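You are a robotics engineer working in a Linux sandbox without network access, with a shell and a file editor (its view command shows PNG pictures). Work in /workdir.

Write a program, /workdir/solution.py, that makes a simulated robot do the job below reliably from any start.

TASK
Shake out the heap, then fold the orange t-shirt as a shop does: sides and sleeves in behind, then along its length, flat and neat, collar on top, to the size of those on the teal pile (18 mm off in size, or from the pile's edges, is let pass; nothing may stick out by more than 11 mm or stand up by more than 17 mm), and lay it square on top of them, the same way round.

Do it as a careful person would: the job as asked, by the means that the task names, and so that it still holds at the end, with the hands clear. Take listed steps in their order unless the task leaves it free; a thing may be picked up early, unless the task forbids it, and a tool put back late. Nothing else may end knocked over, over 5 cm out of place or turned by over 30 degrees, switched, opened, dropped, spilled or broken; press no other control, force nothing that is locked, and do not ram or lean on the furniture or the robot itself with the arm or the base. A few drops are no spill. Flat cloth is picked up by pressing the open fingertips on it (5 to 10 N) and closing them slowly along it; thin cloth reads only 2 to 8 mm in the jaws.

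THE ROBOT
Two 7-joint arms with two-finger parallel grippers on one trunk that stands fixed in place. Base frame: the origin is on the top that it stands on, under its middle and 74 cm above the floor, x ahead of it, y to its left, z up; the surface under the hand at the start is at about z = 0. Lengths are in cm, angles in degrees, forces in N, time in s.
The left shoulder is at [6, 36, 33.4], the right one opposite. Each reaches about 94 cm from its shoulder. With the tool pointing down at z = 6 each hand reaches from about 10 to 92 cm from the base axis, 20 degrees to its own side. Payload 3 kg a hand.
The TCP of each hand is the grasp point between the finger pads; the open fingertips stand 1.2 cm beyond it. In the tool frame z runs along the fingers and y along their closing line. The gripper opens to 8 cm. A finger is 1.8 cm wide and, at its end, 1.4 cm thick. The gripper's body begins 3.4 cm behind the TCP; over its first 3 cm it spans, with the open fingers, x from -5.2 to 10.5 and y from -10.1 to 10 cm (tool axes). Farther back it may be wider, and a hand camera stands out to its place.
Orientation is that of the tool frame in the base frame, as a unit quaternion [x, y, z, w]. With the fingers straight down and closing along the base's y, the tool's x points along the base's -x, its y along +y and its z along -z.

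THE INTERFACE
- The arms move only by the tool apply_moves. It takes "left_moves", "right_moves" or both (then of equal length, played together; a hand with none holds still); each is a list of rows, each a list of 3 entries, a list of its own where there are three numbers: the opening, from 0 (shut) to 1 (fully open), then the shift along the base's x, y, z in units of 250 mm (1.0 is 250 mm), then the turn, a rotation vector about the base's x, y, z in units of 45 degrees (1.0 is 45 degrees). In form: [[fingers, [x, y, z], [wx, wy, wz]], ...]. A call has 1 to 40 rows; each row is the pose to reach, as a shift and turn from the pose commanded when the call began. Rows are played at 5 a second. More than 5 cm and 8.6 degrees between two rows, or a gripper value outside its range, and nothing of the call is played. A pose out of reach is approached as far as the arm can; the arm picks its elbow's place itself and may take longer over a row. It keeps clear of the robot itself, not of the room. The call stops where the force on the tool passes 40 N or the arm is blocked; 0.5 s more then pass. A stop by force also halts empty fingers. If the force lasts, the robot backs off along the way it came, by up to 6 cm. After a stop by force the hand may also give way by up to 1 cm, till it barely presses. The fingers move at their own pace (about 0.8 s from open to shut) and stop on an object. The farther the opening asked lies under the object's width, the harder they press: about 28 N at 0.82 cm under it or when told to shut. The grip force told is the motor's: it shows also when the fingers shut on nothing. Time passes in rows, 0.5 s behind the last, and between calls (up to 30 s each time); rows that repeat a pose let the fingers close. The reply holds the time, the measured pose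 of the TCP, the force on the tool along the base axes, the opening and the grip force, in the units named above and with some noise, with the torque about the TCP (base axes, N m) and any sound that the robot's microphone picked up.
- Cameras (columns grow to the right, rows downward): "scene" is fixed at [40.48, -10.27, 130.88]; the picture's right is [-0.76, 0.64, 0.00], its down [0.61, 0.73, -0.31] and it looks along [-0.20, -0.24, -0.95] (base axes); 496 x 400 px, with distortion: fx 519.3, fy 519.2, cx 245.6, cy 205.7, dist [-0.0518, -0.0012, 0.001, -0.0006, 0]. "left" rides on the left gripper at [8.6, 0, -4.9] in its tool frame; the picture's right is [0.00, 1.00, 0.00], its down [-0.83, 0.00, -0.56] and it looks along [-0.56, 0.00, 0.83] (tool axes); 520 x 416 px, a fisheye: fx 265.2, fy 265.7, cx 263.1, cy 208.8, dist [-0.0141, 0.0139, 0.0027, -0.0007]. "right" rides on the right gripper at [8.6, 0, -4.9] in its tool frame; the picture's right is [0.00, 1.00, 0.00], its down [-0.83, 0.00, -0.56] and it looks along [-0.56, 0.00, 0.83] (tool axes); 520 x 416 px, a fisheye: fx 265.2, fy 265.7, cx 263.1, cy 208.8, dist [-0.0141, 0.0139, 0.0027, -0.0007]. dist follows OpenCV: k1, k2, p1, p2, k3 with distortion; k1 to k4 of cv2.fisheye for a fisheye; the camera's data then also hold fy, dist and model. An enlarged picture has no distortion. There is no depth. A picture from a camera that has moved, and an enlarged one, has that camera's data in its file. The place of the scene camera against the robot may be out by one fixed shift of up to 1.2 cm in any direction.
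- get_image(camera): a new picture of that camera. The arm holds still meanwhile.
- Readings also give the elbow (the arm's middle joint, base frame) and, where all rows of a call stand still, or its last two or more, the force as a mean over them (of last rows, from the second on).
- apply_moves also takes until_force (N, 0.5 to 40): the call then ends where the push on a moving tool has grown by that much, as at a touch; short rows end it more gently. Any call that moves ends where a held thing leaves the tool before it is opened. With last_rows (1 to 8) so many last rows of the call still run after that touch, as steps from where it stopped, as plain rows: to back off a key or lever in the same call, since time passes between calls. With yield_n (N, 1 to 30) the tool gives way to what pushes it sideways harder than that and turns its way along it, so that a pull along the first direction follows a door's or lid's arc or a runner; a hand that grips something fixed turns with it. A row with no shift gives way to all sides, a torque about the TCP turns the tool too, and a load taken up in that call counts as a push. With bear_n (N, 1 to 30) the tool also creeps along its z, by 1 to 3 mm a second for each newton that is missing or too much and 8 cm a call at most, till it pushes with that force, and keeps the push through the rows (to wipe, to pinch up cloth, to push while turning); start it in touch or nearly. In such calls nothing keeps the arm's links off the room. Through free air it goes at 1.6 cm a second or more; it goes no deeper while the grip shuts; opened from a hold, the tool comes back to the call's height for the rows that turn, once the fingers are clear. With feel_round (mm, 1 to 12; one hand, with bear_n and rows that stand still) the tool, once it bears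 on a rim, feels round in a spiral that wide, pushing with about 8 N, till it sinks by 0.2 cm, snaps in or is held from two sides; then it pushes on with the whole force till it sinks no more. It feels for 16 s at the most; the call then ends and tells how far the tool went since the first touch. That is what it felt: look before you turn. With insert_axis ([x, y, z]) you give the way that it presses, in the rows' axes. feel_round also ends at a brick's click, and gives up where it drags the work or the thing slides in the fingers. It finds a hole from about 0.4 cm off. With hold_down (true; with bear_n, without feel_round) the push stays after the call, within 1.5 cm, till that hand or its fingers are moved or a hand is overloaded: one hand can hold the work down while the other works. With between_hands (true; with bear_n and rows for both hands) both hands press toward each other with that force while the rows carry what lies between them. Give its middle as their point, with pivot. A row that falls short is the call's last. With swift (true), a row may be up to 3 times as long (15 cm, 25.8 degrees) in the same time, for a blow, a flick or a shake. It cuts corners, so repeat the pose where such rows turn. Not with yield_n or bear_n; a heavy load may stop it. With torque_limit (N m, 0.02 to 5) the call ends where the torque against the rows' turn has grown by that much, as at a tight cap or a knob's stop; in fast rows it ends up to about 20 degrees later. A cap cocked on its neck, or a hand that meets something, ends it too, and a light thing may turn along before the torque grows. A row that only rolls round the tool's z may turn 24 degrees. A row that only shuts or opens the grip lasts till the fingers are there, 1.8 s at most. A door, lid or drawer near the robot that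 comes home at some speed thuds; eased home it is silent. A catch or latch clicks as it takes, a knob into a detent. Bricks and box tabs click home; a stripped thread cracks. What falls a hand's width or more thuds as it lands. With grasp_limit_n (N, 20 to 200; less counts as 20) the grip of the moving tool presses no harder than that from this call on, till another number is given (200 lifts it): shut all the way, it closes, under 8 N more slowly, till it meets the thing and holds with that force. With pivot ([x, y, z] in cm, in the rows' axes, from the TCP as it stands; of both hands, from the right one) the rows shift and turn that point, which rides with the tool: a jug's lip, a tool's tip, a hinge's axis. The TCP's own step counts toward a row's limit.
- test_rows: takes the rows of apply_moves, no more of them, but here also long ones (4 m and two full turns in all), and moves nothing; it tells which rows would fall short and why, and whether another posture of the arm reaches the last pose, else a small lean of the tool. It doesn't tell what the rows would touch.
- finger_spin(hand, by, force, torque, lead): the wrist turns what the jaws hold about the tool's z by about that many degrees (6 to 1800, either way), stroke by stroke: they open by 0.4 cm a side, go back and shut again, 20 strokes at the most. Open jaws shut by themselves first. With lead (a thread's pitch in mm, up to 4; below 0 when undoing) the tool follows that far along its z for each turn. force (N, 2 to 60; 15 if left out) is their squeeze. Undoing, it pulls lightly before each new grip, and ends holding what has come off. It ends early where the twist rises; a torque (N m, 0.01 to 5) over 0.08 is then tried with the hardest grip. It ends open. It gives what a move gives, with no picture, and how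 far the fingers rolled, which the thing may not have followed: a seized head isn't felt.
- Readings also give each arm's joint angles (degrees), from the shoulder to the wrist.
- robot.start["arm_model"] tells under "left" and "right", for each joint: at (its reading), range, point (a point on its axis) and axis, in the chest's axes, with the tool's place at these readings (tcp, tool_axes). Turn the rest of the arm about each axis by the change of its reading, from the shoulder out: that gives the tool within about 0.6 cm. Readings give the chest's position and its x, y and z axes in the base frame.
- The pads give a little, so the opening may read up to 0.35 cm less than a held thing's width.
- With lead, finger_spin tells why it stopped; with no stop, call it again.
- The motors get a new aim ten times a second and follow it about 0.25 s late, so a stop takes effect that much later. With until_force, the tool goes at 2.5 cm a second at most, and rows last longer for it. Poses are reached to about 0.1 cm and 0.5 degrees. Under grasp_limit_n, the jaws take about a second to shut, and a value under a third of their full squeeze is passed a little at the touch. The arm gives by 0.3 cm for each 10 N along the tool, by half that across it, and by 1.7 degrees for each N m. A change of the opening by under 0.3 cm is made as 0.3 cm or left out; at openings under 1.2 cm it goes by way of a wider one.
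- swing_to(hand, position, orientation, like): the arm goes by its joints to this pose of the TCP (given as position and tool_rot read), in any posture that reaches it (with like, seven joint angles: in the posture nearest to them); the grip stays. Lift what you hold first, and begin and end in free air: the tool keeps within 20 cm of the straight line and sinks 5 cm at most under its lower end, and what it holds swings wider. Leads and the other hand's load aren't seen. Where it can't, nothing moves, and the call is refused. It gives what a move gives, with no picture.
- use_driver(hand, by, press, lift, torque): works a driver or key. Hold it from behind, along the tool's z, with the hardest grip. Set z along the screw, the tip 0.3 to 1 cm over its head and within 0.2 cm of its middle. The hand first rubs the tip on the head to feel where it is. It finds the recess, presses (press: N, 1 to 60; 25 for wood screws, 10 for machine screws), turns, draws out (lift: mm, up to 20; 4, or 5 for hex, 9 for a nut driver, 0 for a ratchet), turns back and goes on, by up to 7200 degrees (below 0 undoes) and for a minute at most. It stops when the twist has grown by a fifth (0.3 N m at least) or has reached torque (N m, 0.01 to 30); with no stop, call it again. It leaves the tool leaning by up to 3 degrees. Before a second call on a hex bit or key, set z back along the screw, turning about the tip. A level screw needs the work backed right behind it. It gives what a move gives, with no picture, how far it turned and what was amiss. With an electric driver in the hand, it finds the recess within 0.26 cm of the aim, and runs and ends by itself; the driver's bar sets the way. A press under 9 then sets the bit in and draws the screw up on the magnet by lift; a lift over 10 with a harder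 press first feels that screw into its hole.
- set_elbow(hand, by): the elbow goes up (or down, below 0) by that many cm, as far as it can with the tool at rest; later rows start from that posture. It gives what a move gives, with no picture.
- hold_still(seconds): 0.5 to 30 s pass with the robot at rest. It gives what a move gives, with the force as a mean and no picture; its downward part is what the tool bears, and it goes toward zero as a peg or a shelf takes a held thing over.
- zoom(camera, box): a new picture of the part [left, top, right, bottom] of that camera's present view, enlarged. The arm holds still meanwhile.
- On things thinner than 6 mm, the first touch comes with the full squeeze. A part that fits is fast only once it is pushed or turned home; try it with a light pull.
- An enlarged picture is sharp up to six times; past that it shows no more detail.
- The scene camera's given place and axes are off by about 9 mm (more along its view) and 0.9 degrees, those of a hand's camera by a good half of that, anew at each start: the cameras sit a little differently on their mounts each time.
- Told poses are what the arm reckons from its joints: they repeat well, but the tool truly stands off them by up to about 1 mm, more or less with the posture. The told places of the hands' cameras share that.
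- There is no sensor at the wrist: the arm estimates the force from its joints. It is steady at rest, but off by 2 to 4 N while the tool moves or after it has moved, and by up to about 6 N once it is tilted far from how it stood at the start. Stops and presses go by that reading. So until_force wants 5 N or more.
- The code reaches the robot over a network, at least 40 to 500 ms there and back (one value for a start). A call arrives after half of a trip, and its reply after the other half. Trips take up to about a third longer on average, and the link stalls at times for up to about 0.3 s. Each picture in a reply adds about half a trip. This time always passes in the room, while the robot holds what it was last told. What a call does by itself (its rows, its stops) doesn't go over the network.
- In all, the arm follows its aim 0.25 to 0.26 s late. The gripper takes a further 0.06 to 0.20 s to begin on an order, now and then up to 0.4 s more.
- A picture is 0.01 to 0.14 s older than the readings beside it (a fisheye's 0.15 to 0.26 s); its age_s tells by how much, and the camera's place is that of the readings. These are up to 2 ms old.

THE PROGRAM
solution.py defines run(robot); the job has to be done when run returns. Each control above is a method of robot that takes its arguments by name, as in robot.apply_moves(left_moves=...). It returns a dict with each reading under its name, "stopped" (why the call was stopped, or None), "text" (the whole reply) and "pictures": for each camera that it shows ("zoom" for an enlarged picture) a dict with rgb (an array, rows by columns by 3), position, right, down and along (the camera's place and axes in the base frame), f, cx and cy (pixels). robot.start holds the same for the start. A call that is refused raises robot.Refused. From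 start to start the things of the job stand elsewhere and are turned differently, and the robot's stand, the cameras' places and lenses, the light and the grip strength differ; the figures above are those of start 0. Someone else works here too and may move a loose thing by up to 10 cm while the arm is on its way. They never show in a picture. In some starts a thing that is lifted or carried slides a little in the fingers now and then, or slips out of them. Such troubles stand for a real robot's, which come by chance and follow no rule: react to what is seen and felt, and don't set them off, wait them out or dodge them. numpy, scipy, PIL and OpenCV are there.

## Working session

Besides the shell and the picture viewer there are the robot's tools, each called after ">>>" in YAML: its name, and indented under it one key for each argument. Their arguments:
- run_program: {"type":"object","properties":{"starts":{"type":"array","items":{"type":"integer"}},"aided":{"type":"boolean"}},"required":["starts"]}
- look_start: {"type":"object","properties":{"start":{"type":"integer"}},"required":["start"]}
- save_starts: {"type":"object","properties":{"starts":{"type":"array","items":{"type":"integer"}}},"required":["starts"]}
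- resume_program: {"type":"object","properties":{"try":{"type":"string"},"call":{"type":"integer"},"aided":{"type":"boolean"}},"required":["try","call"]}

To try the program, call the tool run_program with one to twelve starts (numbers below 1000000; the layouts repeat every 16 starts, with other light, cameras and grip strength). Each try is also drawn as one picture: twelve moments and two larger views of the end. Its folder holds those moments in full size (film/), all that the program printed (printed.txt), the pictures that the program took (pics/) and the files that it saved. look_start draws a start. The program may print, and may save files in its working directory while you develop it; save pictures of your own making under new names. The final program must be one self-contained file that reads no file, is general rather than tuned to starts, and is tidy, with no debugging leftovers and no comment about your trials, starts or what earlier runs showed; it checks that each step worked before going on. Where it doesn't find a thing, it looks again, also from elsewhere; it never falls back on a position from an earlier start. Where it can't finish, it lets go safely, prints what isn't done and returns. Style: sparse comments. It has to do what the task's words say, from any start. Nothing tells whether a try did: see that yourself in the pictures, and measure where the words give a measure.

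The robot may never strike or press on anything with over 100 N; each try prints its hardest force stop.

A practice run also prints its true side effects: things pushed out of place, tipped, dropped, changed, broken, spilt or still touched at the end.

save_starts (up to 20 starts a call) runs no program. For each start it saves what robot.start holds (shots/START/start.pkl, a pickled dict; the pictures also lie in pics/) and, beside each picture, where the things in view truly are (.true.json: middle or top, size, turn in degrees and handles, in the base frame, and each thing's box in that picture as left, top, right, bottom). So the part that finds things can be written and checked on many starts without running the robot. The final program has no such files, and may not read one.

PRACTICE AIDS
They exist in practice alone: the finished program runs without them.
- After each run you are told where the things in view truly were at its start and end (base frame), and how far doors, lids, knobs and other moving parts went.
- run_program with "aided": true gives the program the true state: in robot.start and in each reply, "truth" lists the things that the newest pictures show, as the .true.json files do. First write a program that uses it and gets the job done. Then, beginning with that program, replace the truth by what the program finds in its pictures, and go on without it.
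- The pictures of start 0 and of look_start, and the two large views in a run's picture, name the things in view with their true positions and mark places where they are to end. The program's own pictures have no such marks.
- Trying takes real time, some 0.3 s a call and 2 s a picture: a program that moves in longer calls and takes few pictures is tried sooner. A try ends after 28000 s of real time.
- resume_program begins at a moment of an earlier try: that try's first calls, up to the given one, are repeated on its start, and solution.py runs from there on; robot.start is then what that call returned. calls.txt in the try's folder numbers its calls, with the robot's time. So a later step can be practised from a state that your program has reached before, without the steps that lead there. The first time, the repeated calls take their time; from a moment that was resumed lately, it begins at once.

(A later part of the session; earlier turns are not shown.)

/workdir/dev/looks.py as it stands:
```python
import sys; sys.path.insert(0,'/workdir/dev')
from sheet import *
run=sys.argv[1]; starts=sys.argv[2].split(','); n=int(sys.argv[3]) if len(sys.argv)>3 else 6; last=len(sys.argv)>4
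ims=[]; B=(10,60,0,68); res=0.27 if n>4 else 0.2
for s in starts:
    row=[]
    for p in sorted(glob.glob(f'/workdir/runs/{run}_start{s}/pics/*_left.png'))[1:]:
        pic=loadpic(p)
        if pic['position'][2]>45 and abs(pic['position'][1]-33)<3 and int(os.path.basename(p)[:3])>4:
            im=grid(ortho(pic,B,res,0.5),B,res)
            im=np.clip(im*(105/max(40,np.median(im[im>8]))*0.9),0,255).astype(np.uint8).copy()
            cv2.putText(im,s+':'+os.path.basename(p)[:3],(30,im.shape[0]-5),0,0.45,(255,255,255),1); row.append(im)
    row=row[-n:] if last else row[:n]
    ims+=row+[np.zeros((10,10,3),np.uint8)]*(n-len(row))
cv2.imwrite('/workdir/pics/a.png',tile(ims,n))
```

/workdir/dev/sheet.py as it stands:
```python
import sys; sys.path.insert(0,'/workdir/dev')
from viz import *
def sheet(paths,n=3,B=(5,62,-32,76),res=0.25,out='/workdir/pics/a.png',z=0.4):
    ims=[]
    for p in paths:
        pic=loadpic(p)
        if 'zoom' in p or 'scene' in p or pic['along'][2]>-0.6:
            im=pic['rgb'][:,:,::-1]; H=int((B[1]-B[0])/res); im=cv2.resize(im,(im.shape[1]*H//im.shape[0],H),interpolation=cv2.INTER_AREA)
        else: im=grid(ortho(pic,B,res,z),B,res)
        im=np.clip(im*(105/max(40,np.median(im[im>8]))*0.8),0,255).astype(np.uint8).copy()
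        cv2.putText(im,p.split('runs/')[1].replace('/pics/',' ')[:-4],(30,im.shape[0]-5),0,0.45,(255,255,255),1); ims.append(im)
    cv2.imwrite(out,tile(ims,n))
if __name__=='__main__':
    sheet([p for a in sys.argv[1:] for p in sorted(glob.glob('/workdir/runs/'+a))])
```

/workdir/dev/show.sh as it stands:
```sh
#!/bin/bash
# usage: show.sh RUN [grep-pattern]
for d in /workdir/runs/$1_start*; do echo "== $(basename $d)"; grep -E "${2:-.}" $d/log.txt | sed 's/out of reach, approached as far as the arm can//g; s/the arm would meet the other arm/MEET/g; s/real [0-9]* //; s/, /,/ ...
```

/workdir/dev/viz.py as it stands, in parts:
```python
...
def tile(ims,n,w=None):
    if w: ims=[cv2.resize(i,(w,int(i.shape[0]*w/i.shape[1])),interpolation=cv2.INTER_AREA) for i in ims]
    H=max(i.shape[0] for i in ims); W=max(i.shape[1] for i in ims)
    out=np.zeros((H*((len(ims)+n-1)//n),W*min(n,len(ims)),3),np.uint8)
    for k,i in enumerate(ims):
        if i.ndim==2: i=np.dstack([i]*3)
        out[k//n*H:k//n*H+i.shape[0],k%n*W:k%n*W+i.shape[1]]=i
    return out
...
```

>>> run_program:
  starts: [0,1,2,3,4,5,6,7,8,9,10,11]
  aided: true

```text
start 0: the program ran to its end; ended at 245 s after 100 calls; force stops 0; side effects: none; picture: runs/021_start0/film.png
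truly, at the start (base frame, cm): orange t-shirt middle [26.2, -45.4, 3.6], its own corners (two of the hem, then the upper outer ends) [[26.6, -38.1, 0.3], [28.3, -46.6, 2.0], [16.1, -47.0, 0.1], [33.9, -40.0, 0.1]], the middle of its top edge [21.4, -54.7, 0.3], 17% lying open; folded teal t-shirt middle [32.2, -9.6, 3.1], turned 72.0 degrees; folded teal t-shirt middle [31.2, -9.7, 1.0], turned 69.0 degrees
truly, at the end (base frame, cm): orange t-shirt middle [32.2, -9.4, 5.4], its own corners (two of the hem, then the upper outer ends) [[20.3, -8.4, 5.5], [28.1, 7.1, 0.9], [35.4, -2.4, 5.4], [28.9, -12.5, 5.2]], the middle of its top edge [20.5, -7.0, 5.6], 31% lying open; folded teal t-shirt middle [32.2, -9.6, 3.1], turned 72.0 degrees; folded teal t-shirt middle [31.2, -9.7, 1.0], turned 69.0 degrees

start 1: the program ran to its end; ended at 203 s after 80 calls; force stops 0; side effects: none; picture: runs/021_start1/film.png
truly, at the start (base frame, cm): orange t-shirt middle [26.2, -45.4, 3.6], its own corners (two of the hem, then the upper outer ends) [[26.6, -38.1, 0.3], [28.3, -46.6, 2.0], [16.1, -47.0, 0.1], [33.9, -40.0, 0.1]], the middle of its top edge [21.4, -54.7, 0.3], 17% lying open; folded teal t-shirt middle [32.4, -6.4, 3.1], turned 115.0 degrees; folded teal t-shirt middle [31.6, -7.3, 1.0], turned 112.0 degrees
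truly, at the end (base frame, cm): orange t-shirt middle [28.5, 39.6, 0.9], its own corners (two of the hem, then the upper outer ends) [[29.5, 65.7, 0.2], [39.1, 61.6, 1.0], [27.0, 27.6, 1.9], [28.9, 30.9, 1.0]], the middle of its top edge [23.7, 18.1, 0.2], 50% lying open; folded teal t-shirt middle [32.4, -6.4, 3.1], turned 115.0 degrees; folded teal t-shirt middle [31.6, -7.3, 1.0], turned 112.0 degrees
setback a place was out of reach

start 2: the program ran to its end; ended at 260 s after 111 calls; force stops 1, the hardest at 40 N; side effects: none; picture: runs/021_start2/film.png
truly, at the start (base frame, cm): orange t-shirt middle [26.2, -45.4, 3.6], its own corners (two of the hem, then the upper outer ends) [[26.6, -38.1, 0.3], [28.3, -46.6, 2.0], [16.1, -47.0, 0.1], [33.9, -40.0, 0.1]], the middle of its top edge [21.4, -54.7, 0.3], 17% lying open; folded teal t-shirt middle [28.8, -6.2, 3.1], turned 95.0 degrees; folded teal t-shirt middle [27.6, -7.0, 1.0], turned 93.0 degrees
truly, at the end (base frame, cm): orange t-shirt middle [39.0, -1.6, 3.4], its own corners (two of the hem, then the upper outer ends) [[17.6, -13.4, 4.5], [19.7, -0.6, 5.7], [50.3, -3.3, 1.2], [48.4, 5.6, 2.8]], the middle of its top edge [46.8, 8.1, 0.1], 35% lying open; folded teal t-shirt middle [28.8, -6.2, 3.1], turned 95.0 degrees; folded teal t-shirt middle [27.6, -7.0, 1.0], turned 93.0 degrees

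start 3: the program ran to its end; ended at 180 s after 74 calls; force stops 0; side effects: none; picture: runs/021_start3/film.png
truly, at the start (base frame, cm): orange t-shirt middle [26.2, -45.4, 3.6], its own corners (two of the hem, then the upper outer ends) [[26.6, -38.1, 0.3], [28.3, -46.6, 2.0], [16.1, -47.0, 0.1], [33.9, -40.0, 0.1]], the middle of its top edge [21.4, -54.7, 0.3], 17% lying open; folded teal t-shirt middle [33.7, -15.7, 3.1], turned 91.0 degrees; folded teal t-shirt middle [32.9, -16.2, 1.0], turned 88.0 degrees
truly, at the end (base frame, cm): orange t-shirt middle [31.7, 37.1, 0.5], its own corners (two of the hem, then the upper outer ends) [[15.1, 60.4, 0.2], [44.4, 61.6, 0.6], [54.0, 24.0, -3.5], [27.2, 29.6, 1.1]], the middle of its top edge [29.9, 16.4, 0.2], 76% lying open; folded teal t-shirt middle [33.7, -15.7, 3.1], turned 91.0 degrees; folded teal t-shirt middle [32.9, -16.2, 1.0], turned 88.0 degrees
setback the shirt would not lie flat

start 4: the program ran to its end; ended at 223 s after 98 calls; force stops 0; side effects: none; picture: runs/021_start4/film.png
truly, at the start (base frame, cm): orange t-shirt middle [26.2, -45.4, 3.6], its own corners (two of the hem, then the upper outer ends) [[26.6, -38.1, 0.3], [28.3, -46.6, 2.0], [16.1, -47.0, 0.1], [33.9, -40.0, 0.1]], the middle of its top edge [21.4, -54.7, 0.3], 17% lying open; folded teal t-shirt middle [31.5, -8.3, 3.1], turned 75.0 degrees
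truly, at the end (base frame, cm): orange t-shirt middle [31.0, -8.9, 5.8], its own corners (two of the hem, then the upper outer ends) [[19.7, -6.6, 4.0], [24.1, 3.3, 5.6], [33.0, -6.4, 4.6], [34.7, -9.8, 5.2]], the middle of its top edge [19.2, -7.1, 5.8], 27% lying open; folded teal t-shirt middle [31.5, -8.3, 3.1], turned 75.0 degrees; folded teal t-shirt middle [30.6, -8.2, 1.0], turned 72.0 degrees

start 5: the program ran to its end; ended at 219 s after 88 calls; force stops 1, the hardest at 40 N; side effects: none; picture: runs/021_start5/film.png
truly, at the start (base frame, cm): orange t-shirt middle [26.2, -45.4, 3.6], its own corners (two of the hem, then the upper outer ends) [[26.6, -38.1, 0.3], [28.3, -46.6, 2.0], [16.1, -47.0, 0.1], [33.9, -40.0, 0.1]], the middle of its top edge [21.4, -54.7, 0.3], 17% lying open; folded teal t-shirt middle [32.0, -5.3, 3.1], turned 78.0 degrees; folded teal t-shirt middle [31.1, -5.0, 1.0], turned 76.0 degrees
truly, at the end (base frame, cm): orange t-shirt middle [23.5, 27.4, 1.1], its own corners (two of the hem, then the upper outer ends) [[20.8, 57.6, 0.2], [36.4, 39.6, 0.2], [16.3, 18.2, 0.7], [41.0, 27.8, 0.4]], the middle of its top edge [18.5, 11.4, 0.2], 42% lying open
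setback the shirt would not lie flat

start 6: the program ran to its end; ended at 239 s after 98 calls; force stops 1, the hardest at 40 N; side effects: none; picture: runs/021_start6/film.png
truly, at the start (base frame, cm): orange t-shirt middle [26.2, -45.4, 3.6], its own corners (two of the hem, then the upper outer ends) [[26.6, -38.1, 0.3], [28.3, -46.6, 2.0], [16.1, -47.0, 0.1], [33.9, -40.0, 0.1]], the middle of its top edge [21.4, -54.7, 0.3], 17% lying open; folded teal t-shirt middle [32.5, -4.5, 3.1], turned 107.0 degrees; folded teal t-shirt middle [31.5, -5.8, 1.0], turned 104.0 degrees
truly, at the end (base frame, cm): orange t-shirt middle [32.2, -4.3, 5.4], its own corners (two of the hem, then the upper outer ends) [[27.0, -14.2, 4.3], [16.8, 1.0, 0.7], [33.1, -4.5, 4.7], [40.5, -9.3, 4.8]], the middle of its top edge [23.0, -9.1, 5.7], 28% lying open; folded teal t-shirt middle [32.5, -4.5, 3.1], turned 107.0 degrees; folded teal t-shirt middle [31.5, -5.8, 1.0], turned 104.0 degrees

start 7: the program ran to its end; ended at 176 s after 78 calls; force stops 0; side effects: none; picture: runs/021_start7/film.png
truly, at the start (base frame, cm): orange t-shirt middle [26.2, -45.4, 3.6], its own corners (two of the hem, then the upper outer ends) [[26.6, -38.1, 0.3], [28.3, -46.6, 2.0], [16.1, -47.0, 0.1], [33.9, -40.0, 0.1]], the middle of its top edge [21.4, -54.7, 0.3], 17% lying open; folded teal t-shirt middle [33.7, -8.3, 3.1], turned 92.0 degrees; folded teal t-shirt middle [32.8, -8.8, 1.0], turned 90.0 degrees
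truly, at the end (base frame, cm): orange t-shirt middle [32.2, 33.9, 0.4], its own corners (two of the hem, then the upper outer ends) [[16.7, 59.8, 0.9], [48.2, 57.6, 0.2], [54.6, 22.3, -2.2], [28.1, 24.0, 1.3]], the middle of its top edge [29.8, 12.5, 0.2], 84% lying open
setback the shirt would not lie flat

start 8: the program ran to its end; ended at 197 s after 80 calls; force stops 2, the hardest at 40 N; side effects: none; picture: runs/021_start8/film.png
truly, at the start (base frame, cm): orange t-shirt middle [26.2, -45.4, 3.6], its own corners (two of the hem, then the upper outer ends) [[26.6, -38.1, 0.3], [28.3, -46.6, 2.0], [16.1, -47.0, 0.1], [33.9, -40.0, 0.1]], the middle of its top edge [21.4, -54.7, 0.3], 17% lying open; folded teal t-shirt middle [29.1, -6.9, 3.1], turned 117.0 degrees; folded teal t-shirt middle [28.4, -7.7, 1.0], turned 114.0 degrees
truly, at the end (base frame, cm): orange t-shirt middle [32.0, 35.1, 0.4], its own corners (two of the hem, then the upper outer ends) [[49.3, 58.9, 0.3], [15.7, 62.0, 1.0], [28.2, 26.4, 1.5], [54.2, 21.6, -1.7]], the middle of its top edge [28.1, 13.3, 0.2], 83% lying open
setback the shirt would not lie flat

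start 9: the program ran to its end; ended at 207 s after 84 calls; force stops 1, the hardest at 40 N; side effects: none; picture: runs/021_start9/film.png
truly, at the start (base frame, cm): orange t-shirt middle [26.2, -45.4, 3.6], its own corners (two of the hem, then the upper outer ends) [[26.6, -38.1, 0.3], [28.3, -46.6, 2.0], [16.1, -47.0, 0.1], [33.9, -40.0, 0.1]], the middle of its top edge [21.4, -54.7, 0.3], 17% lying open; folded teal t-shirt middle [27.8, -6.1, 3.1], turned 111.0 degrees; folded teal t-shirt middle [27.0, -7.2, 1.0], turned 108.0 degrees
truly, at the end (base frame, cm): orange t-shirt middle [32.3, 37.4, 0.6], its own corners (two of the hem, then the upper outer ends) [[41.3, 59.6, 0.2], [21.9, 61.7, 0.5], [31.4, 25.2, 1.1], [54.4, 28.5, -1.1]], the middle of its top edge [28.9, 16.6, 0.2], 77% lying open
setback the shirt would not lie flat

start 10: the program ran to its end; ended at 185 s after 74 calls; force stops 0; side effects: none; picture: runs/021_start10/film.png
truly, at the start (base frame, cm): orange t-shirt middle [26.2, -45.4, 3.6], its own corners (two of the hem, then the upper outer ends) [[26.6, -38.1, 0.3], [28.3, -46.6, 2.0], [16.1, -47.0, 0.1], [33.9, -40.0, 0.1]], the middle of its top edge [21.4, -54.7, 0.3], 17% lying open; folded teal t-shirt middle [29.6, -9.3, 3.1], turned 78.0 degrees; folded teal t-shirt middle [28.7, -9.0, 1.0], turned 75.0 degrees
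truly, at the end (base frame, cm): orange t-shirt middle [32.2, 34.9, 0.4], its own corners (two of the hem, then the upper outer ends) [[49.5, 57.6, 0.4], [16.0, 62.5, 0.6], [29.3, 25.5, 1.0], [54.0, 20.1, -2.7]], the middle of its top edge [28.0, 13.1, 0.2], 84% lying open
setback the shirt would not lie flat

start 11: the program ran to its end; ended at 249 s after 94 calls; force stops 1, the hardest at 40 N; side effects: none; picture: runs/021_start11/film.png
truly, at the start (base frame, cm): orange t-shirt middle [26.2, -45.4, 3.6], its own corners (two of the hem, then the upper outer ends) [[26.6, -38.1, 0.3], [28.3, -46.6, 2.0], [16.1, -47.0, 0.1], [33.9, -40.0, 0.1]], the middle of its top edge [21.4, -54.7, 0.3], 17% lying open; folded teal t-shirt middle [30.3, -5.4, 3.1], turned 116.0 degrees; folded teal t-shirt middle [29.6, -6.2, 1.0], turned 113.0 degrees
truly, at the end (base frame, cm): orange t-shirt middle [26.2, 31.8, 0.7], its own corners (two of the hem, then the upper outer ends) [[43.3, 45.4, 0.2], [23.4, 59.2, 0.4], [37.8, 33.4, 1.5], [37.0, 14.3, 0.1]], the middle of its top edge [18.8, 14.1, 1.3], 58% lying open
setback the shirt would not lie flat
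```

```bash
cd /workdir; dev/show.sh 021 "MOVE|setback|SETB|CRASH|miss|strip|bundle|taut|SHORT" 170; python dev/looks.py 021 0,1,2,3,4,5 6; cp pics/a.png pics/a1.png;  python dev/looks.py 021 6,7,8,9,10,11 6
```

```text
== 021_start0
MOVE spread 2.9
taut 54.0 [0.6,1.2,1.5,1.4,2.6]
lie [22.1,38.2,129.5,1.0,0.0,-10.9,-5.4] miss 0.07
MOVE lay_open 79.9
taut 40.96 [0.0,0.1,0.6,1.7]
far half [27.8,35.4,90.1,1.0,0.0] miss 0.02
MOVE flip 126.6
taut 45.0 [0.1,0.3,2.1]
half folded [24.9,38.5,86.0,1.0,-0.0,-5.8,-9.2] miss 0.02 fold at [9.8,8.5]
strip widths 21.2 21.74 length 49.21 heading 83.66 ends [24.2,14.3] [29.6,63.2]
== 021_start1
MOVE spread 3.0
taut 53.4 [-0.1,0.2,0.7,1.4,2.5]
lie [24.3,36.9,126.0,1.0,0.0,-10.4,-8.3] miss 0.06
MOVE lay_open 72.9
taut 40.78 [0.4,1.9]
far half [27.0,37.0,93.9,1.0,0.0] miss 0.02
MOVE flip 121.7
taut 47.48 [0.4,0.9,2.7]
half folded [25.8,39.8,76.1,1.0,0.0,-12.4,-8.6] miss 0.04 fold at [8.1,9.1]
strip widths 20.23 19.06 length 49.2 heading 77.92 ends [22.9,15.9] [33.2,64.0]
SHORT sim 202.9 L [31.1,17.1,6.7] 4.4 [-0.4,-1.2,-2.1] R [15.8,19.9,6.9] 4.4 [-0.4,0.0,0.8] 
SETBACK a place was out of reach
== 021_start10
MOVE spread 2.9
taut 44.0 [0.3,0.1,1.6]
lie [37.4,32.7,107.2,1.0,-0.0,-109.5,-12.2] miss 0.15
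MOVE spread 68.5
taut 48.4 [0.3,0.5,0.9,1.9]
lie [23.3,30.4,132.9,1.0,0.0,-3.2,-6.9] miss 0.05
MOVE lay_open 142.3
taut 42.6 [0.6,1.0,2.4]
SETBACK the shirt would not lie flat
== 021_start11
MOVE spread 3.3
SHORT sim 17.3 L [42.0,52.0,44.9] 8.0 [0.7,-0.2,-1.0] R [32.0,-52.3,1.5] 0.35 [-0.1,-0.5,9.2] stopped in row 1 (right hand): the force on the tool passed its limit 
setback stopped in row 1 (right hand): the force on the tool passed its limit at 40 N (the readings are from after the stop); the commanded pose is now the measured one
MOVE spread 26.8
taut 40.8 [1.2,3.0]
lie [19.7,34.5,105.2,1.0,0.0,-21.2,-2.0] miss 0.18
MOVE spread 93.8
taut 48.0 [1.3,3.9]
lie [34.7,41.0,110.9,1.0,-0.0,-138.3,-9.0] miss 0.13
MOVE spread 168.6
taut 52.6 [0.2,0.3,0.5,1.0,2.1]
SETBACK the shirt would not lie flat
== 021_start2
MOVE spread 2.8
taut 50.2 [0.0,0.6,0.8,1.3,2.0]
lie [24.2,30.5,132.7,1.0,0.0,-2.6,-7.4] miss 0.05
MOVE lay_open 70.1
SHORT sim 78.7 L [19.7,57.2,1.6] 0.27 [1.8,1.4,-0.3] R [47.0,27.2,1.5] 0.34 [-2.0,-0.4,-1.9] stopped in row 4 (left hand): the force on the tool passed its limit a
taut 43.16 [-0.1,0.9,2.9]
far half [29.8,35.8,86.1,1.0,0.0] miss 0.01
MOVE flip 104.8
taut 44.29 [0.1,1.7]
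half folded [25.1,38.2,80.3,1.0,-0.0,-7.6,-9.6] miss 0.02 fold at [8.7,10.6]
strip widths 19.5 20.2 length 48.93 heading 81.94 ends [23.3,14.2] [30.2,62.6]
bundle 20.08 21.29 23.83 104.96
== 021_start3
MOVE spread 2.7
taut 51.0 [0.1,-0.1,0.9,2.2]
lie [6.0,40.1,170.1,1.0,0.0,-10.2,10.4] miss 0.06
MOVE spread 64.1
taut 52.0 [-0.1,0.4,1.2,2.4]
lie [17.9,33.5,125.2,1.0,-0.0,-7.7,-2.0] miss 0.05
MOVE lay_open 134.6
taut 38.64 [0.3,0.7,2.6]
SETBACK the shirt would not lie flat
== 021_start4
MOVE spread 3.0
taut 48.8 [0.3,0.6,1.4,2.2]
lie [24.7,33.4,129.0,1.0,0.0,-7.1,-8.0] miss 0.07
MOVE lay_open 61.2
taut 43.43 [0.3,0.7,2.2]
far half [30.4,37.6,86.5,1.0,0.0] miss 0.01
MOVE flip 98.3
taut 48.12 [0.2,1.2,3.5]
half folded [26.8,38.9,75.8,1.0,0.0,-10.9,-8.7] miss 0.03 fold at [7.6,10.0]
strip widths 21.38 21.38 length 50.56 heading 78.69 ends [24.7,14.4] [34.6,64.0]
== 021_start5
MOVE spread 2.9
SHORT sim 10.1 L [42.0,52.0,45.0] 7.99 [0.3,-0.7,0.6] R [35.1,-40.1,1.4] 2.0 [-0.7,1.5,-0.5] stopped in row 3 (right hand): the force on the tool passed its limit 
taut 51.0 [0.0,0.5,0.8,1.8]
lie [6.1,35.9,174.8,1.0,0.0,-6.1,10.0] miss 0.06
MOVE spread 79.2
taut 51.2 [0.2,0.6,1.4,2.8]
lie [11.5,34.1,137.0,1.0,-0.0,-1.0,1.8] miss 0.14
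MOVE spread 148.0
taut 47.2 [0.7,1.2,2.1]
SETBACK the shirt would not lie flat
== 021_start6
MOVE spread 2.6
taut 55.0 [-0.1,0.0,0.3,0.4,1.1,1.8]
lie [25.3,38.0,129.2,1.0,0.0,-7.8,-7.9] miss 0.06
MOVE lay_open 73.5
taut 41.94 [0.4,2.0]
far half [29.9,36.6,86.2,1.0,0.0] miss 0.01
MOVE flip 113.7
SHORT sim 123.5 L [40.7,58.5,1.6] 1.96 [-3.2,-0.5,0.1] R [38.4,16.7,1.5] 2.05 [-0.4,-1.9,0.7] stopped in row 3 (left hand): the force on the tool passed its limit a
taut 44.93 [0.1,1.3,4.2]
half folded [24.6,38.0,82.5,1.0,0.0,-6.7,-8.0] miss 0.02 fold at [7.8,8.2]
strip widths 19.3 21.32 length 48.57 heading 80.86 ends [23.5,14.1] [31.2,62.0]
== 021_start7
MOVE spread 3.2
taut 46.4 [0.0,0.3,1.7]
lie [6.0,35.3,173.3,1.0,0.0,-7.9,9.3] miss 0.08
MOVE spread 68.7
taut 49.0 [0.0,0.3,0.8,1.9]
lie [15.6,36.2,121.6,1.0,-0.0,-8.2,0.3] miss 0.03
MOVE lay_open 133.9
taut 41.14 [0.1,0.5,0.4,2.1]
SETBACK the shirt would not lie flat
== 021_start8
MOVE spread 3.0
SHORT sim 11.4 L [42.0,52.0,45.0] 8.0 [1.1,0.0,-1.3] R [34.4,-40.5,1.6] 0.43 [-0.2,-0.4,2.4] stopped in row 4 (right hand): the force on the tool passed its limit 
taut 50.4 [0.0,0.3,0.9,1.8]
lie [36.0,35.1,344.0,1.0,0.0,-98.1,-16.1] miss 0.13
MOVE spread 78.5
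SHORT sim 89.4 L [42.0,52.0,45.0] 8.0 [0.6,0.6,-1.1] R [16.2,11.2,1.5] 0.43 [-0.7,0.3,0.5] stopped in row 4 (right hand): the force on the tool passed its limit 
taut 48.6 [0.3,0.8,1.5,2.6]
lie [22.9,31.3,130.8,1.0,0.0,-4.9,-5.7] miss 0.06
MOVE lay_open 150.2
taut 42.71 [0.2,0.7,1.2,2.0]
SETBACK the shirt would not lie flat
== 021_start9
MOVE spread 2.9
taut 48.2 [0.1,0.2,0.7,1.6]
lie [25.0,31.3,128.5,1.0,0.0,-5.0,-8.3] miss 0.06
MOVE lay_open 71.5
SHORT sim 81.0 L [22.2,58.3,1.5] 2.01 [1.9,-0.5,3.3] R [47.3,26.2,1.5] 2.01 [-0.9,1.6,1.9] stopped in row 3 (left hand): the force on the tool passed its limit a
taut 43.09 [0.2,1.3,4.2]
far half [28.2,37.2,91.4,1.0,0.0] miss 0.01
MOVE flip 117.6
taut 46.84 [0.1,0.4,1.2,3.5]
half folded [25.5,38.2,81.0,1.0,-0.0,-7.1,-9.5] miss 0.09 fold at [8.2,10.9]
far half [25.5,38.4,81.0,1.0,-0.0] miss 0.12
MOVE lay_open 160.4
taut 43.54 [-0.1,-0.2,-0.1,-0.3,0.2,1.2]
SETBACK the shirt would not lie flat
```

View /workdir/pics/a1.png

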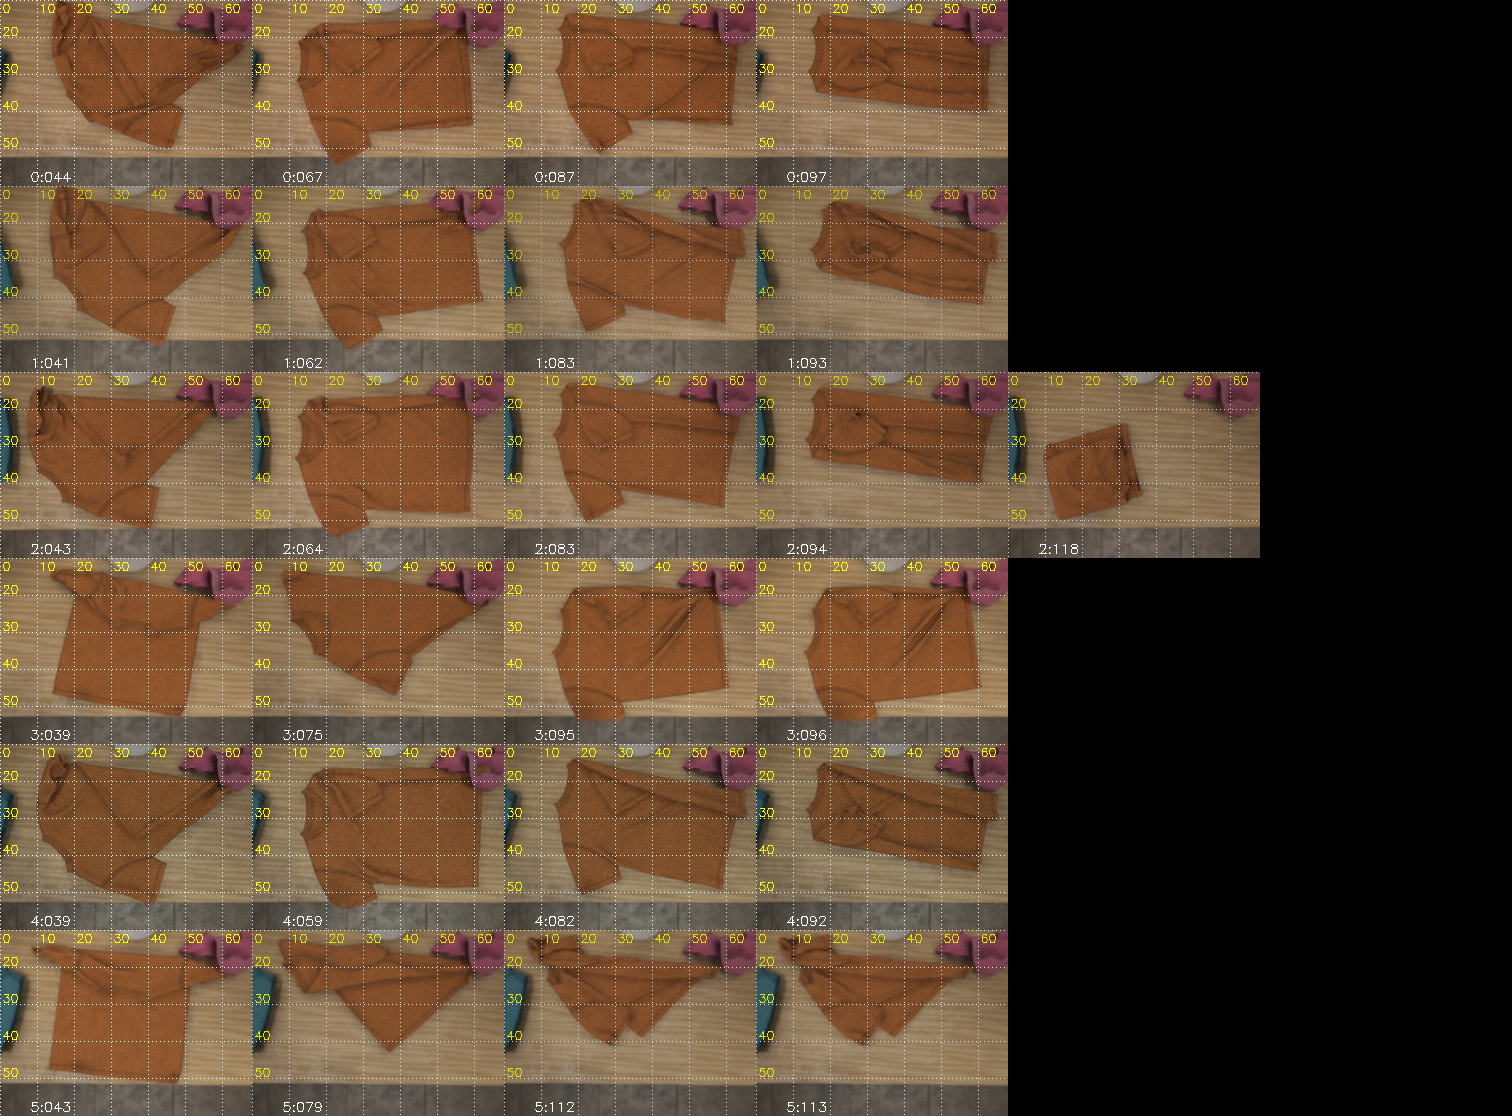

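View /workdir/pics/a.png

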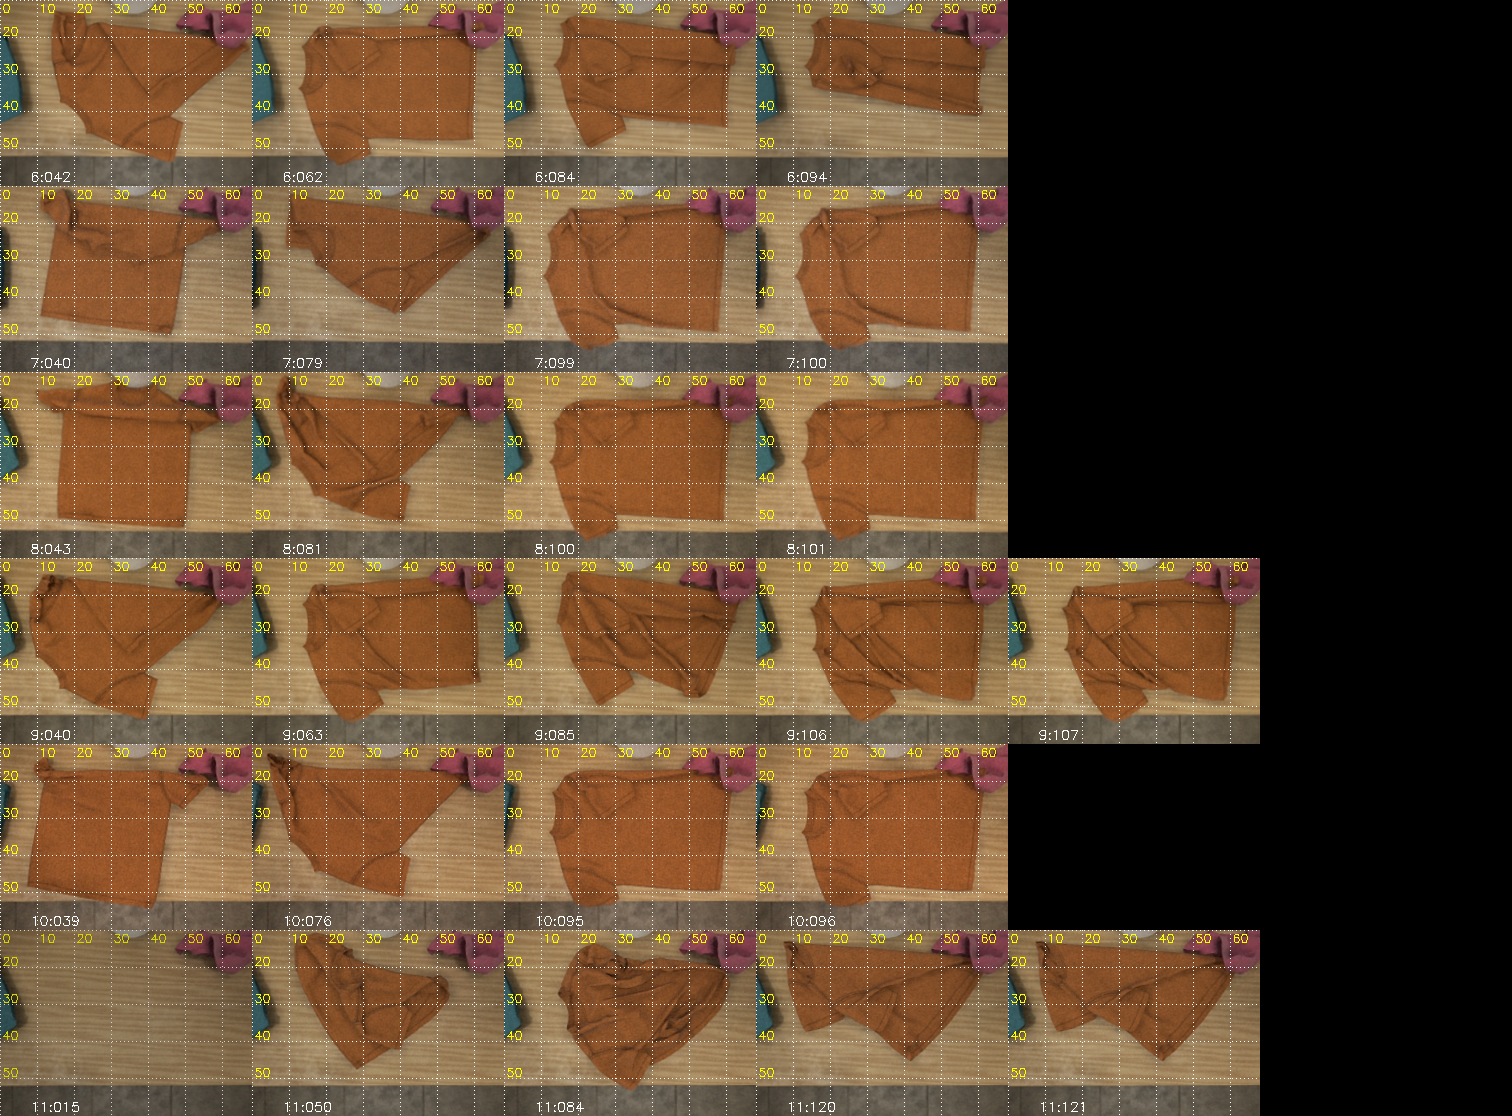

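```bash
cd /workdir; cat dev/sheet.py; for s in 0 2 4 6; do ls runs/021_start$s/pics | grep png | tail -12 | tr '\n' ' '; echo; done; for s in 0 2 4; do sed -n '/^strip/,$p' runs/021_start$s/log.txt | grep -v joints | cut -c1-200; done
```

```text
import sys; sys.path.insert(0,'/workdir/dev')
from viz import *
def sheet(paths,n=3,B=(5,62,-32,76),res=0.25,out='/workdir/pics/a.png',z=0.4):
    ims=[]
    for p in paths:
        pic=loadpic(p)
        if 'zoom' in p or 'scene' in p or pic['along'][2]>-0.6:
            im=pic['rgb'][:,:,::-1]; H=int((B[1]-B[0])/res); im=cv2.resize(im,(im.shape[1]*H//im.shape[0],H),interpolation=cv2.INTER_AREA)
        else: im=grid(ortho(pic,B,res,z),B,res)
        im=np.clip(im*(105/max(40,np.median(im[im>8]))*0.8),0,255).astype(np.uint8).copy()
        cv2.putText(im,p.split('runs/')[1].replace('/pics/',' ')[:-4],(30,im.shape[0]-5),0,0.45,(255,255,255),1); ims.append(im)
    cv2.imwrite(out,tile(ims,n))
if __name__=='__main__':
    sheet([p for a in sys.argv[1:] for p in sorted(glob.glob('/workdir/runs/'+a))])
068_zoom.png 087_left.png 097_left.png 098_zoom.png 101_left.png 102_zoom.png 116_scene.png 118_scene.png 119_left.png 120_right.png 127_left.png 128_zoom.png 
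065_zoom.png 083_left.png 094_left.png 095_zoom.png 109_right.png 118_left.png 119_zoom.png 121_left.png 122_zoom.png 132_scene.png 139_left.png 140_zoom.png 
060_zoom.png 082_left.png 092_left.png 093_zoom.png 096_left.png 097_zoom.png 112_scene.png 114_scene.png 115_left.png 116_right.png 123_left.png 124_zoom.png 
063_zoom.png 084_left.png 094_left.png 095_zoom.png 097_left.png 098_zoom.png 113_scene.png 115_scene.png 116_left.png 117_right.png 124_left.png 125_zoom.png 
strip widths 21.2 21.74 length 49.21 heading 83.66 ends [24.2, 14.3] [29.6, 63.2]
   truth [[26.5, 62.0, 1.0], [34.9, 62.1, 1.6], [24.2, 28.5, 1.2], [30.7, 24.7, 0.7], [23.9, 16.2, 0.2]] open 0.55 top 3.9
pile [32.3, -9.8] [20.6, 23.3] 71.57
shoulders [24.5, 17.1] 8.29 2.76
swing real 1536 sim 195.3 L [49.9, 33.0, 18.0] 8.0 [-2.2, -1.7, 0.0] R [30.0, -60.1, 39.8] 7.97 [-0.1, 1.0, 1.2] 
swing real 1541 sim 199.3 L [49.9, 33.0, 18.0] 8.0 [-2.5, -1.6, -0.2] R [30.0, 8.0, 20.0] 7.97 [0.5, -1.5, 1.7] 
pinch 0.55 7 real 1580 sim 206.2 L [32.7, 16.2, 1.7] 0.0 [-0.5, 0.8, 6.7] R [16.4, 18.0, 1.8] 0.0 [-0.8, -2.7, 7.2] 
pinch 0.70 7 real 1707 sim 213.7 L [32.6, 16.2, 1.8] 0.19 [-0.7, 0.3, 7.1] R [16.4, 18.0, 1.8] 0.37 [-1.0, 0.3, 7.0] 
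lifted real 1739 sim 214.8 L [32.6, 16.2, 4.6] 0.19 [-1.4, -0.2, -1.3] R [16.4, 17.9, 4.5] 0.34 [0.7, -0.7, -1.9] 
over real 1887 sim 224.5 L [25.7, 1.1, 54.5] 0.19 [-0.3, 1.4, -0.9] R [20.5, -14.6, 54.5] 0.34 [-0.1, 0.7, 0.7] 
   truth [[20.2, -8.4, 5.4], [28.1, 7.0, 0.9], [42.6, -3.4, 13.9], [38.2, -13.2, 15.7], [46.8, -15.9, 26.2]] open 0.34 top 28.5
   truth [[20.2, -8.4, 5.4], [28.1, 7.0, 0.9], [42.6, -3.3, 13.9], [38.5, -13.0, 15.7], [46.8, -15.9, 26.2]] open 0.34 top 28.5
stacked real 1998 sim 235.5 L [26.8, 0.7, 8.4] 0.19 [-1.3, -0.7, -0.4] R [21.7, -15.0, 8.3] 0.34 [2.0, 1.8, 0.8] 
   truth [[20.3, -8.4, 5.5], [28.1, 7.1, 0.9], [35.4, -2.4, 5.4], [28.9, -12.5, 5.2], [20.5, -7.0, 5.6]] open 0.31 top 8.4
strip widths 19.5 20.2 length 48.93 heading 81.94 ends [23.3, 14.2] [30.2, 62.6]
shoulders [23.6, 16.3] 7.44 2.15
swing real 1337 sim 167.1 L [49.9, 33.1, 18.0] 8.0 [0.8, -0.1, 1.0] R [37.9, -38.1, 37.5] 8.0 [-0.9, 0.6, -1.5] 
swing real 1342 sim 170.8 L [49.9, 33.1, 18.0] 8.0 [1.1, -1.0, 1.1] R [30.0, 8.0, 20.0] 8.0 [-0.6, -0.5, 1.5] 
pinch 0.55 7 real 1422 sim 178.8 L [30.9, 15.2, 1.7] 0.0 [-0.3, -0.9, 6.3] R [16.4, 17.4, 1.7] 0.0 [-1.4, -2.6, 7.0] 
pinch 0.70 7 real 1526 sim 189.1 L [30.8, 15.2, 1.8] 0.35 [-2.2, -1.1, 7.5] R [16.5, 17.4, 1.8] 0.81 [0.1, -0.8, 7.3] 
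lifted real 1541 sim 190.6 L [30.7, 15.3, 4.6] 0.33 [0.7, -0.3, -0.5] R [16.5, 17.2, 4.3] 0.23 [-1.2, -2.5, -2.2] 
   truth [[31.5, 32.2, 0.8], [40.2, 33.5, 1.0], [38.8, 5.6, 13.2], [46.3, 3.5, 12.4], [41.2, -1.4, 19.5]] open 0.38 top 21.2
hem [[29.0, 30.1], [43.5, 33.7]] 98.51 9.79
folded real 1743 sim 199.5 L [44.0, 29.7, 3.6] 0.33 [-1.2, -1.8, 0.8] R [29.4, 27.6, 3.6] 0.23 [-2.8, -2.6, 0.7] 
posture left [-91.1, -58.9, 56.6, 108.8, 33.0, 123.2, -42.2]
swing real 1819 sim 212.3 L [44.0, 33.0, 48.0] 8.0 [0.2, -0.3, 0.6] R [38.0, -38.0, 38.0] 8.0 [0.0, -0.4, -1.2] 
posture right [43.5, -55.7, -36.1, 148.7, -29.3, 82.3, -19.4]
swing real 1821 sim 214.4 L [44.0, 33.0, 48.0] 8.0 [0.6, -0.4, 1.4] R [38.0, -38.0, 38.0] 8.0 [-1.5, -1.0, -1.2] 
   truth [[31.1, 33.3, 0.8], [39.4, 34.7, 1.0], [35.9, 22.5, 0.4], [43.2, 23.0, 2.7], [36.6, 31.7, 0.8]] open 0.27 top 4.7
bundle 20.08 21.29 23.83 104.96
   truth [[31.1, 33.3, 0.8], [39.4, 34.7, 1.0], [35.9, 22.5, 0.4], [43.2, 23.0, 2.7], [36.6, 31.7, 0.8]] open 0.27 top 4.7
pile [28.6, -6.4] [22.9, 20.5] 95.71
swing real 1837 sim 223.6 L [50.0, 33.0, 18.0] 8.0 [-0.7, -1.6, 0.3] R [30.0, -60.0, 40.0] 8.0 [-0.2, -1.1, -0.8] 
swing real 1842 sim 227.5 L [50.0, 33.0, 18.0] 8.0 [0.2, -1.2, 0.7] R [30.0, 8.1, 20.0] 8.0 [1.1, -1.8, 1.0] 
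pinch 0.70 7 real 1921 sim 238.5 L [42.3, 34.5, 1.9] 0.2 [0.0, 1.3, 7.0] R [26.8, 30.4, 1.8] 0.3 [-0.7, -2.0, 6.1] 
lifted real 1930 sim 239.5 L [42.2, 34.5, 4.6] 0.2 [0.2, 0.8, 0.6] R [26.8, 30.3, 4.2] 0.3 [-0.6, -0.4, -0.8] 
over real 1988 sim 246.5 L [40.9, 3.2, 30.0] 0.18 [-0.1, 0.5, 0.5] R [42.6, -13.4, 30.0] 0.3 [-1.5, 0.2, -1.9] 
stacked real 2023 sim 251.0 L [19.4, 1.0, 8.3] 0.18 [0.9, 1.6, 1.2] R [21.1, -15.5, 8.3] 0.3 [-0.6, 0.3, -0.1] 
   truth [[17.6, -13.4, 4.5], [19.7, -0.6, 5.7], [50.3, -3.3, 1.2], [48.4, 5.6, 2.8], [46.8, 8.1, 0.1]] open 0.35 top 8.9
strip widths 21.38 21.38 length 50.56 heading 78.69 ends [24.7, 14.4] [34.6, 64.0]
   truth [[29.8, 64.1, 0.2], [42.0, 59.2, 1.7], [28.5, 25.0, 1.6], [29.0, 29.3, 1.1], [22.9, 16.0, 0.2]] open 0.55 top 2.9
pile [31.8, -8.1] [21.0, 23.4] 74.05
shoulders [25.2, 16.9] 8.39 2.55
swing real 1317 sim 172.7 L [50.0, 33.0, 18.1] 8.01 [-0.1, 0.2, -0.5] R [29.9, -60.1, 39.5] 7.96 [0.6, -0.4, -1.4] 
swing real 1321 sim 176.5 L [50.0, 33.0, 18.1] 8.01 [0.3, 0.9, -0.8] R [30.0, 8.0, 20.0] 7.96 [1.2, -1.4, -2.2] 
pinch 0.55 7 real 1450 sim 187.3 L [33.3, 15.3, 1.8] 0.49 [-1.4, 4.0, 7.5] R [17.3, 18.7, 1.9] 0.0 [-0.5, -1.2, 6.0] 
pinch 0.70 7 real 1519 sim 193.4 L [33.3, 15.3, 1.8] 0.49 [-1.4, 3.8, 7.5] R [17.0, 18.4, 1.9] 0.36 [-2.3, -0.3, 6.1] 
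lifted real 1530 sim 194.5 L [33.2, 15.3, 4.5] 0.39 [-1.1, 2.5, 0.7] R [17.0, 18.2, 4.4] 0.32 [-1.4, -1.4, -2.4] 
over real 1711 sim 204.2 L [24.7, 2.6, 56.1] 0.41 [0.2, 0.8, -2.9] R [20.2, -13.5, 56.1] 0.31 [0.4, 1.0, -1.1] 
   truth [[20.6, -6.3, 4.3], [24.3, 4.0, 5.2], [41.8, -8.4, 18.6], [41.3, -10.7, 15.0], [44.7, -14.1, 28.5]] open 0.3 top 30.0
   truth [[20.6, -6.3, 4.3], [24.3, 4.0, 5.2], [41.7, -8.4, 18.7], [41.0, -10.8, 15.0], [44.7, -14.1, 28.5]] open 0.3 top 30.0
stacked real 1865 sim 213.8 L [26.0, 2.2, 8.3] 0.41 [-1.5, -0.8, -1.6] R [21.5, -13.8, 8.4] 0.31 [2.5, 0.2, -1.2] 
   truth [[19.7, -6.6, 4.0], [24.1, 3.3, 5.6], [33.0, -6.4, 4.6], [34.7, -9.8, 5.2], [19.2, -7.1, 5.8]] open 0.27 top 9.1
```

View /workdir/runs/021_start4/film.png

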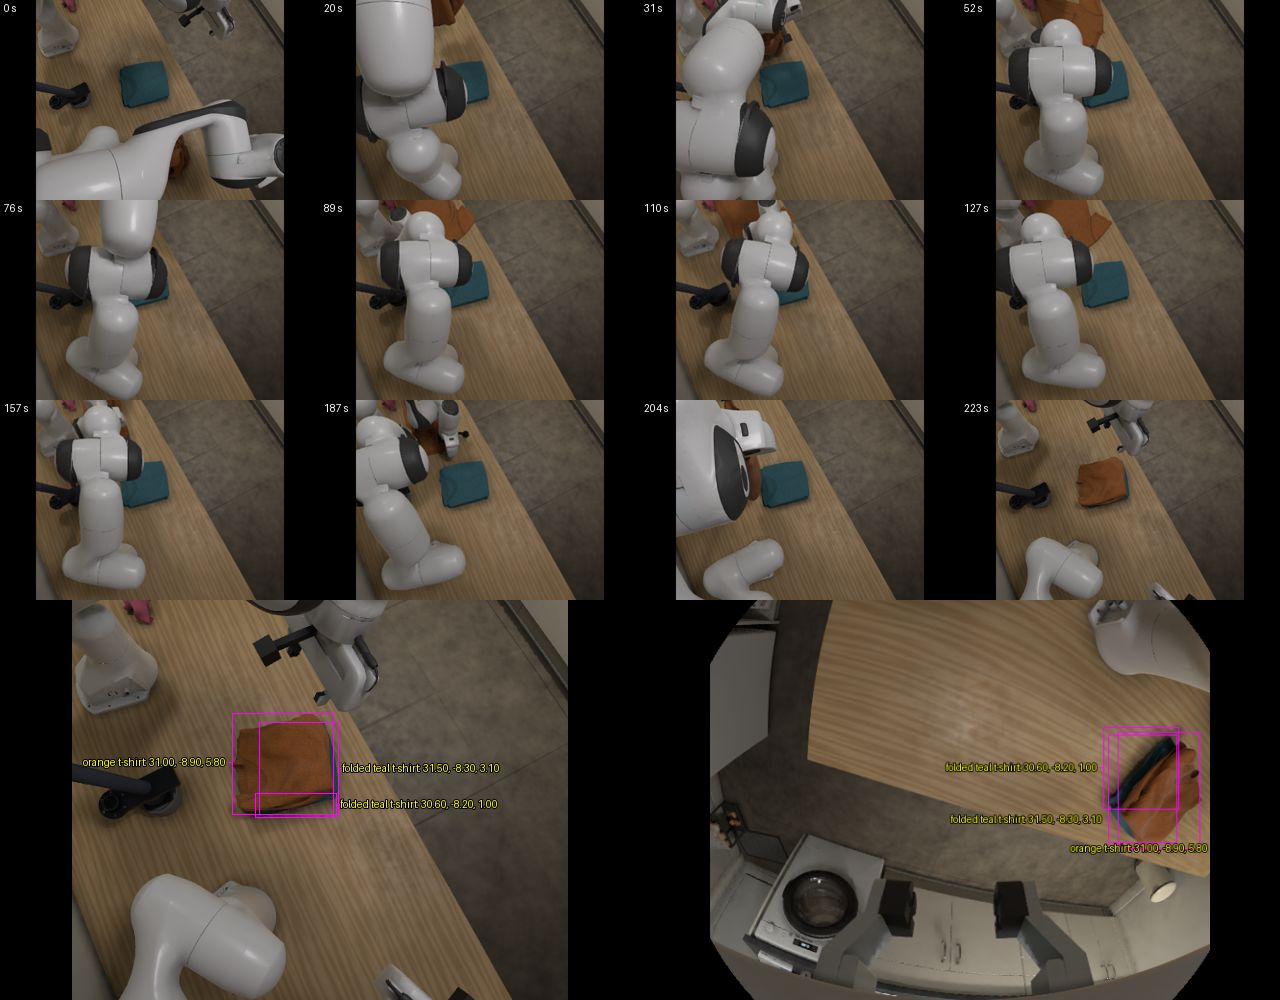

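```bash
cd /workdir; cat dev/viz.py; python - <<'EOF'
import sys; sys.path.insert(0,'dev')
from viz import *
ims=[]
for s,fs in ((0,('098_zoom','120_right','128_zoom')),(4,('093_zoom','116_right','124_zoom')),(6,('095_zoom','117_right','125_zoom')),(2,('095_zoom','119_zoom','140_zoom'))):
    for f in fs:
        im=cv2.imread(f'runs/021_start{s}/pics/{f}.png'); im=cv2.resize(im,(im.shape[1]*380//im.shape[0],380),interpolation=cv2.INTER_AREA)
        im=np.clip(im*(95/np.median(im)),0,255).astype(np.uint8).copy(); cv2.putText(im,f'{s} {f}',(5,15),0,0.5,(255,255,255),1); ims.append(im)
cv2.imwrite('pics/a.png',tile(ims,3))
EOF
```

```text
import sys; sys.path.insert(0,'/workdir/dev')
import numpy as np, cv2, json, pickle, glob, os
from base import project, ortho
def loadpic(path):
    d=json.load(open(path[:-4]+'.json'))
    for k in ('position','right','down','along','dist'):
        if k in d: d[k]=np.array(d[k],float)
    d['rgb']=cv2.imread(path)[:,:,::-1].copy()
    return d
def grid(im,box,res,step=10):
    im=np.ascontiguousarray(im[:,:,::-1])
    for x in range(int(np.ceil(box[0]/step))*step,int(box[1]),step):
        r=int(round((x-box[0])/res)); im[r,::4]=(255,255,255); cv2.putText(im,str(x),(2,r-2),0,0.4,(0,255,255),1)
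    for y in range(int(np.ceil(box[2]/step))*step,int(box[3]),step):
        c=int(round((y-box[2])/res)); im[::4,c]=(255,255,255); cv2.putText(im,str(y),(c+2,12),0,0.4,(0,255,255),1)
    return im
def tile(ims,n,w=None):
    if w: ims=[cv2.resize(i,(w,int(i.shape[0]*w/i.shape[1])),interpolation=cv2.INTER_AREA) for i in ims]
    H=max(i.shape[0] for i in ims); W=max(i.shape[1] for i in ims)
    out=np.zeros((H*((len(ims)+n-1)//n),W*min(n,len(ims)),3),np.uint8)
    for k,i in enumerate(ims):
        if i.ndim==2: i=np.dstack([i]*3)
        out[k//n*H:k//n*H+i.shape[0],k%n*W:k%n*W+i.shape[1]]=i
    return out
def load_code(*names):
    ns={}
    for n in names: exec(open(f'/workdir/dev/{n}.py').read(),ns)
    import types; return types.SimpleNamespace(**ns)
def draw_lie(S,im,lie,box,res,col=(0,255,0)):
    C=S.CUT; pts=np.vstack([np.linspace(a,b,20) for a,b in zip(C,np.roll(C,-1,0))])
    xy=lie.place(pts); px=np.c_[(xy[:,1]-box[2])/res,(xy[:,0]-box[0])/res]
    cv2.polylines(im,[np.round(px).astype(np.int32)],True,col,1)
    return im
```

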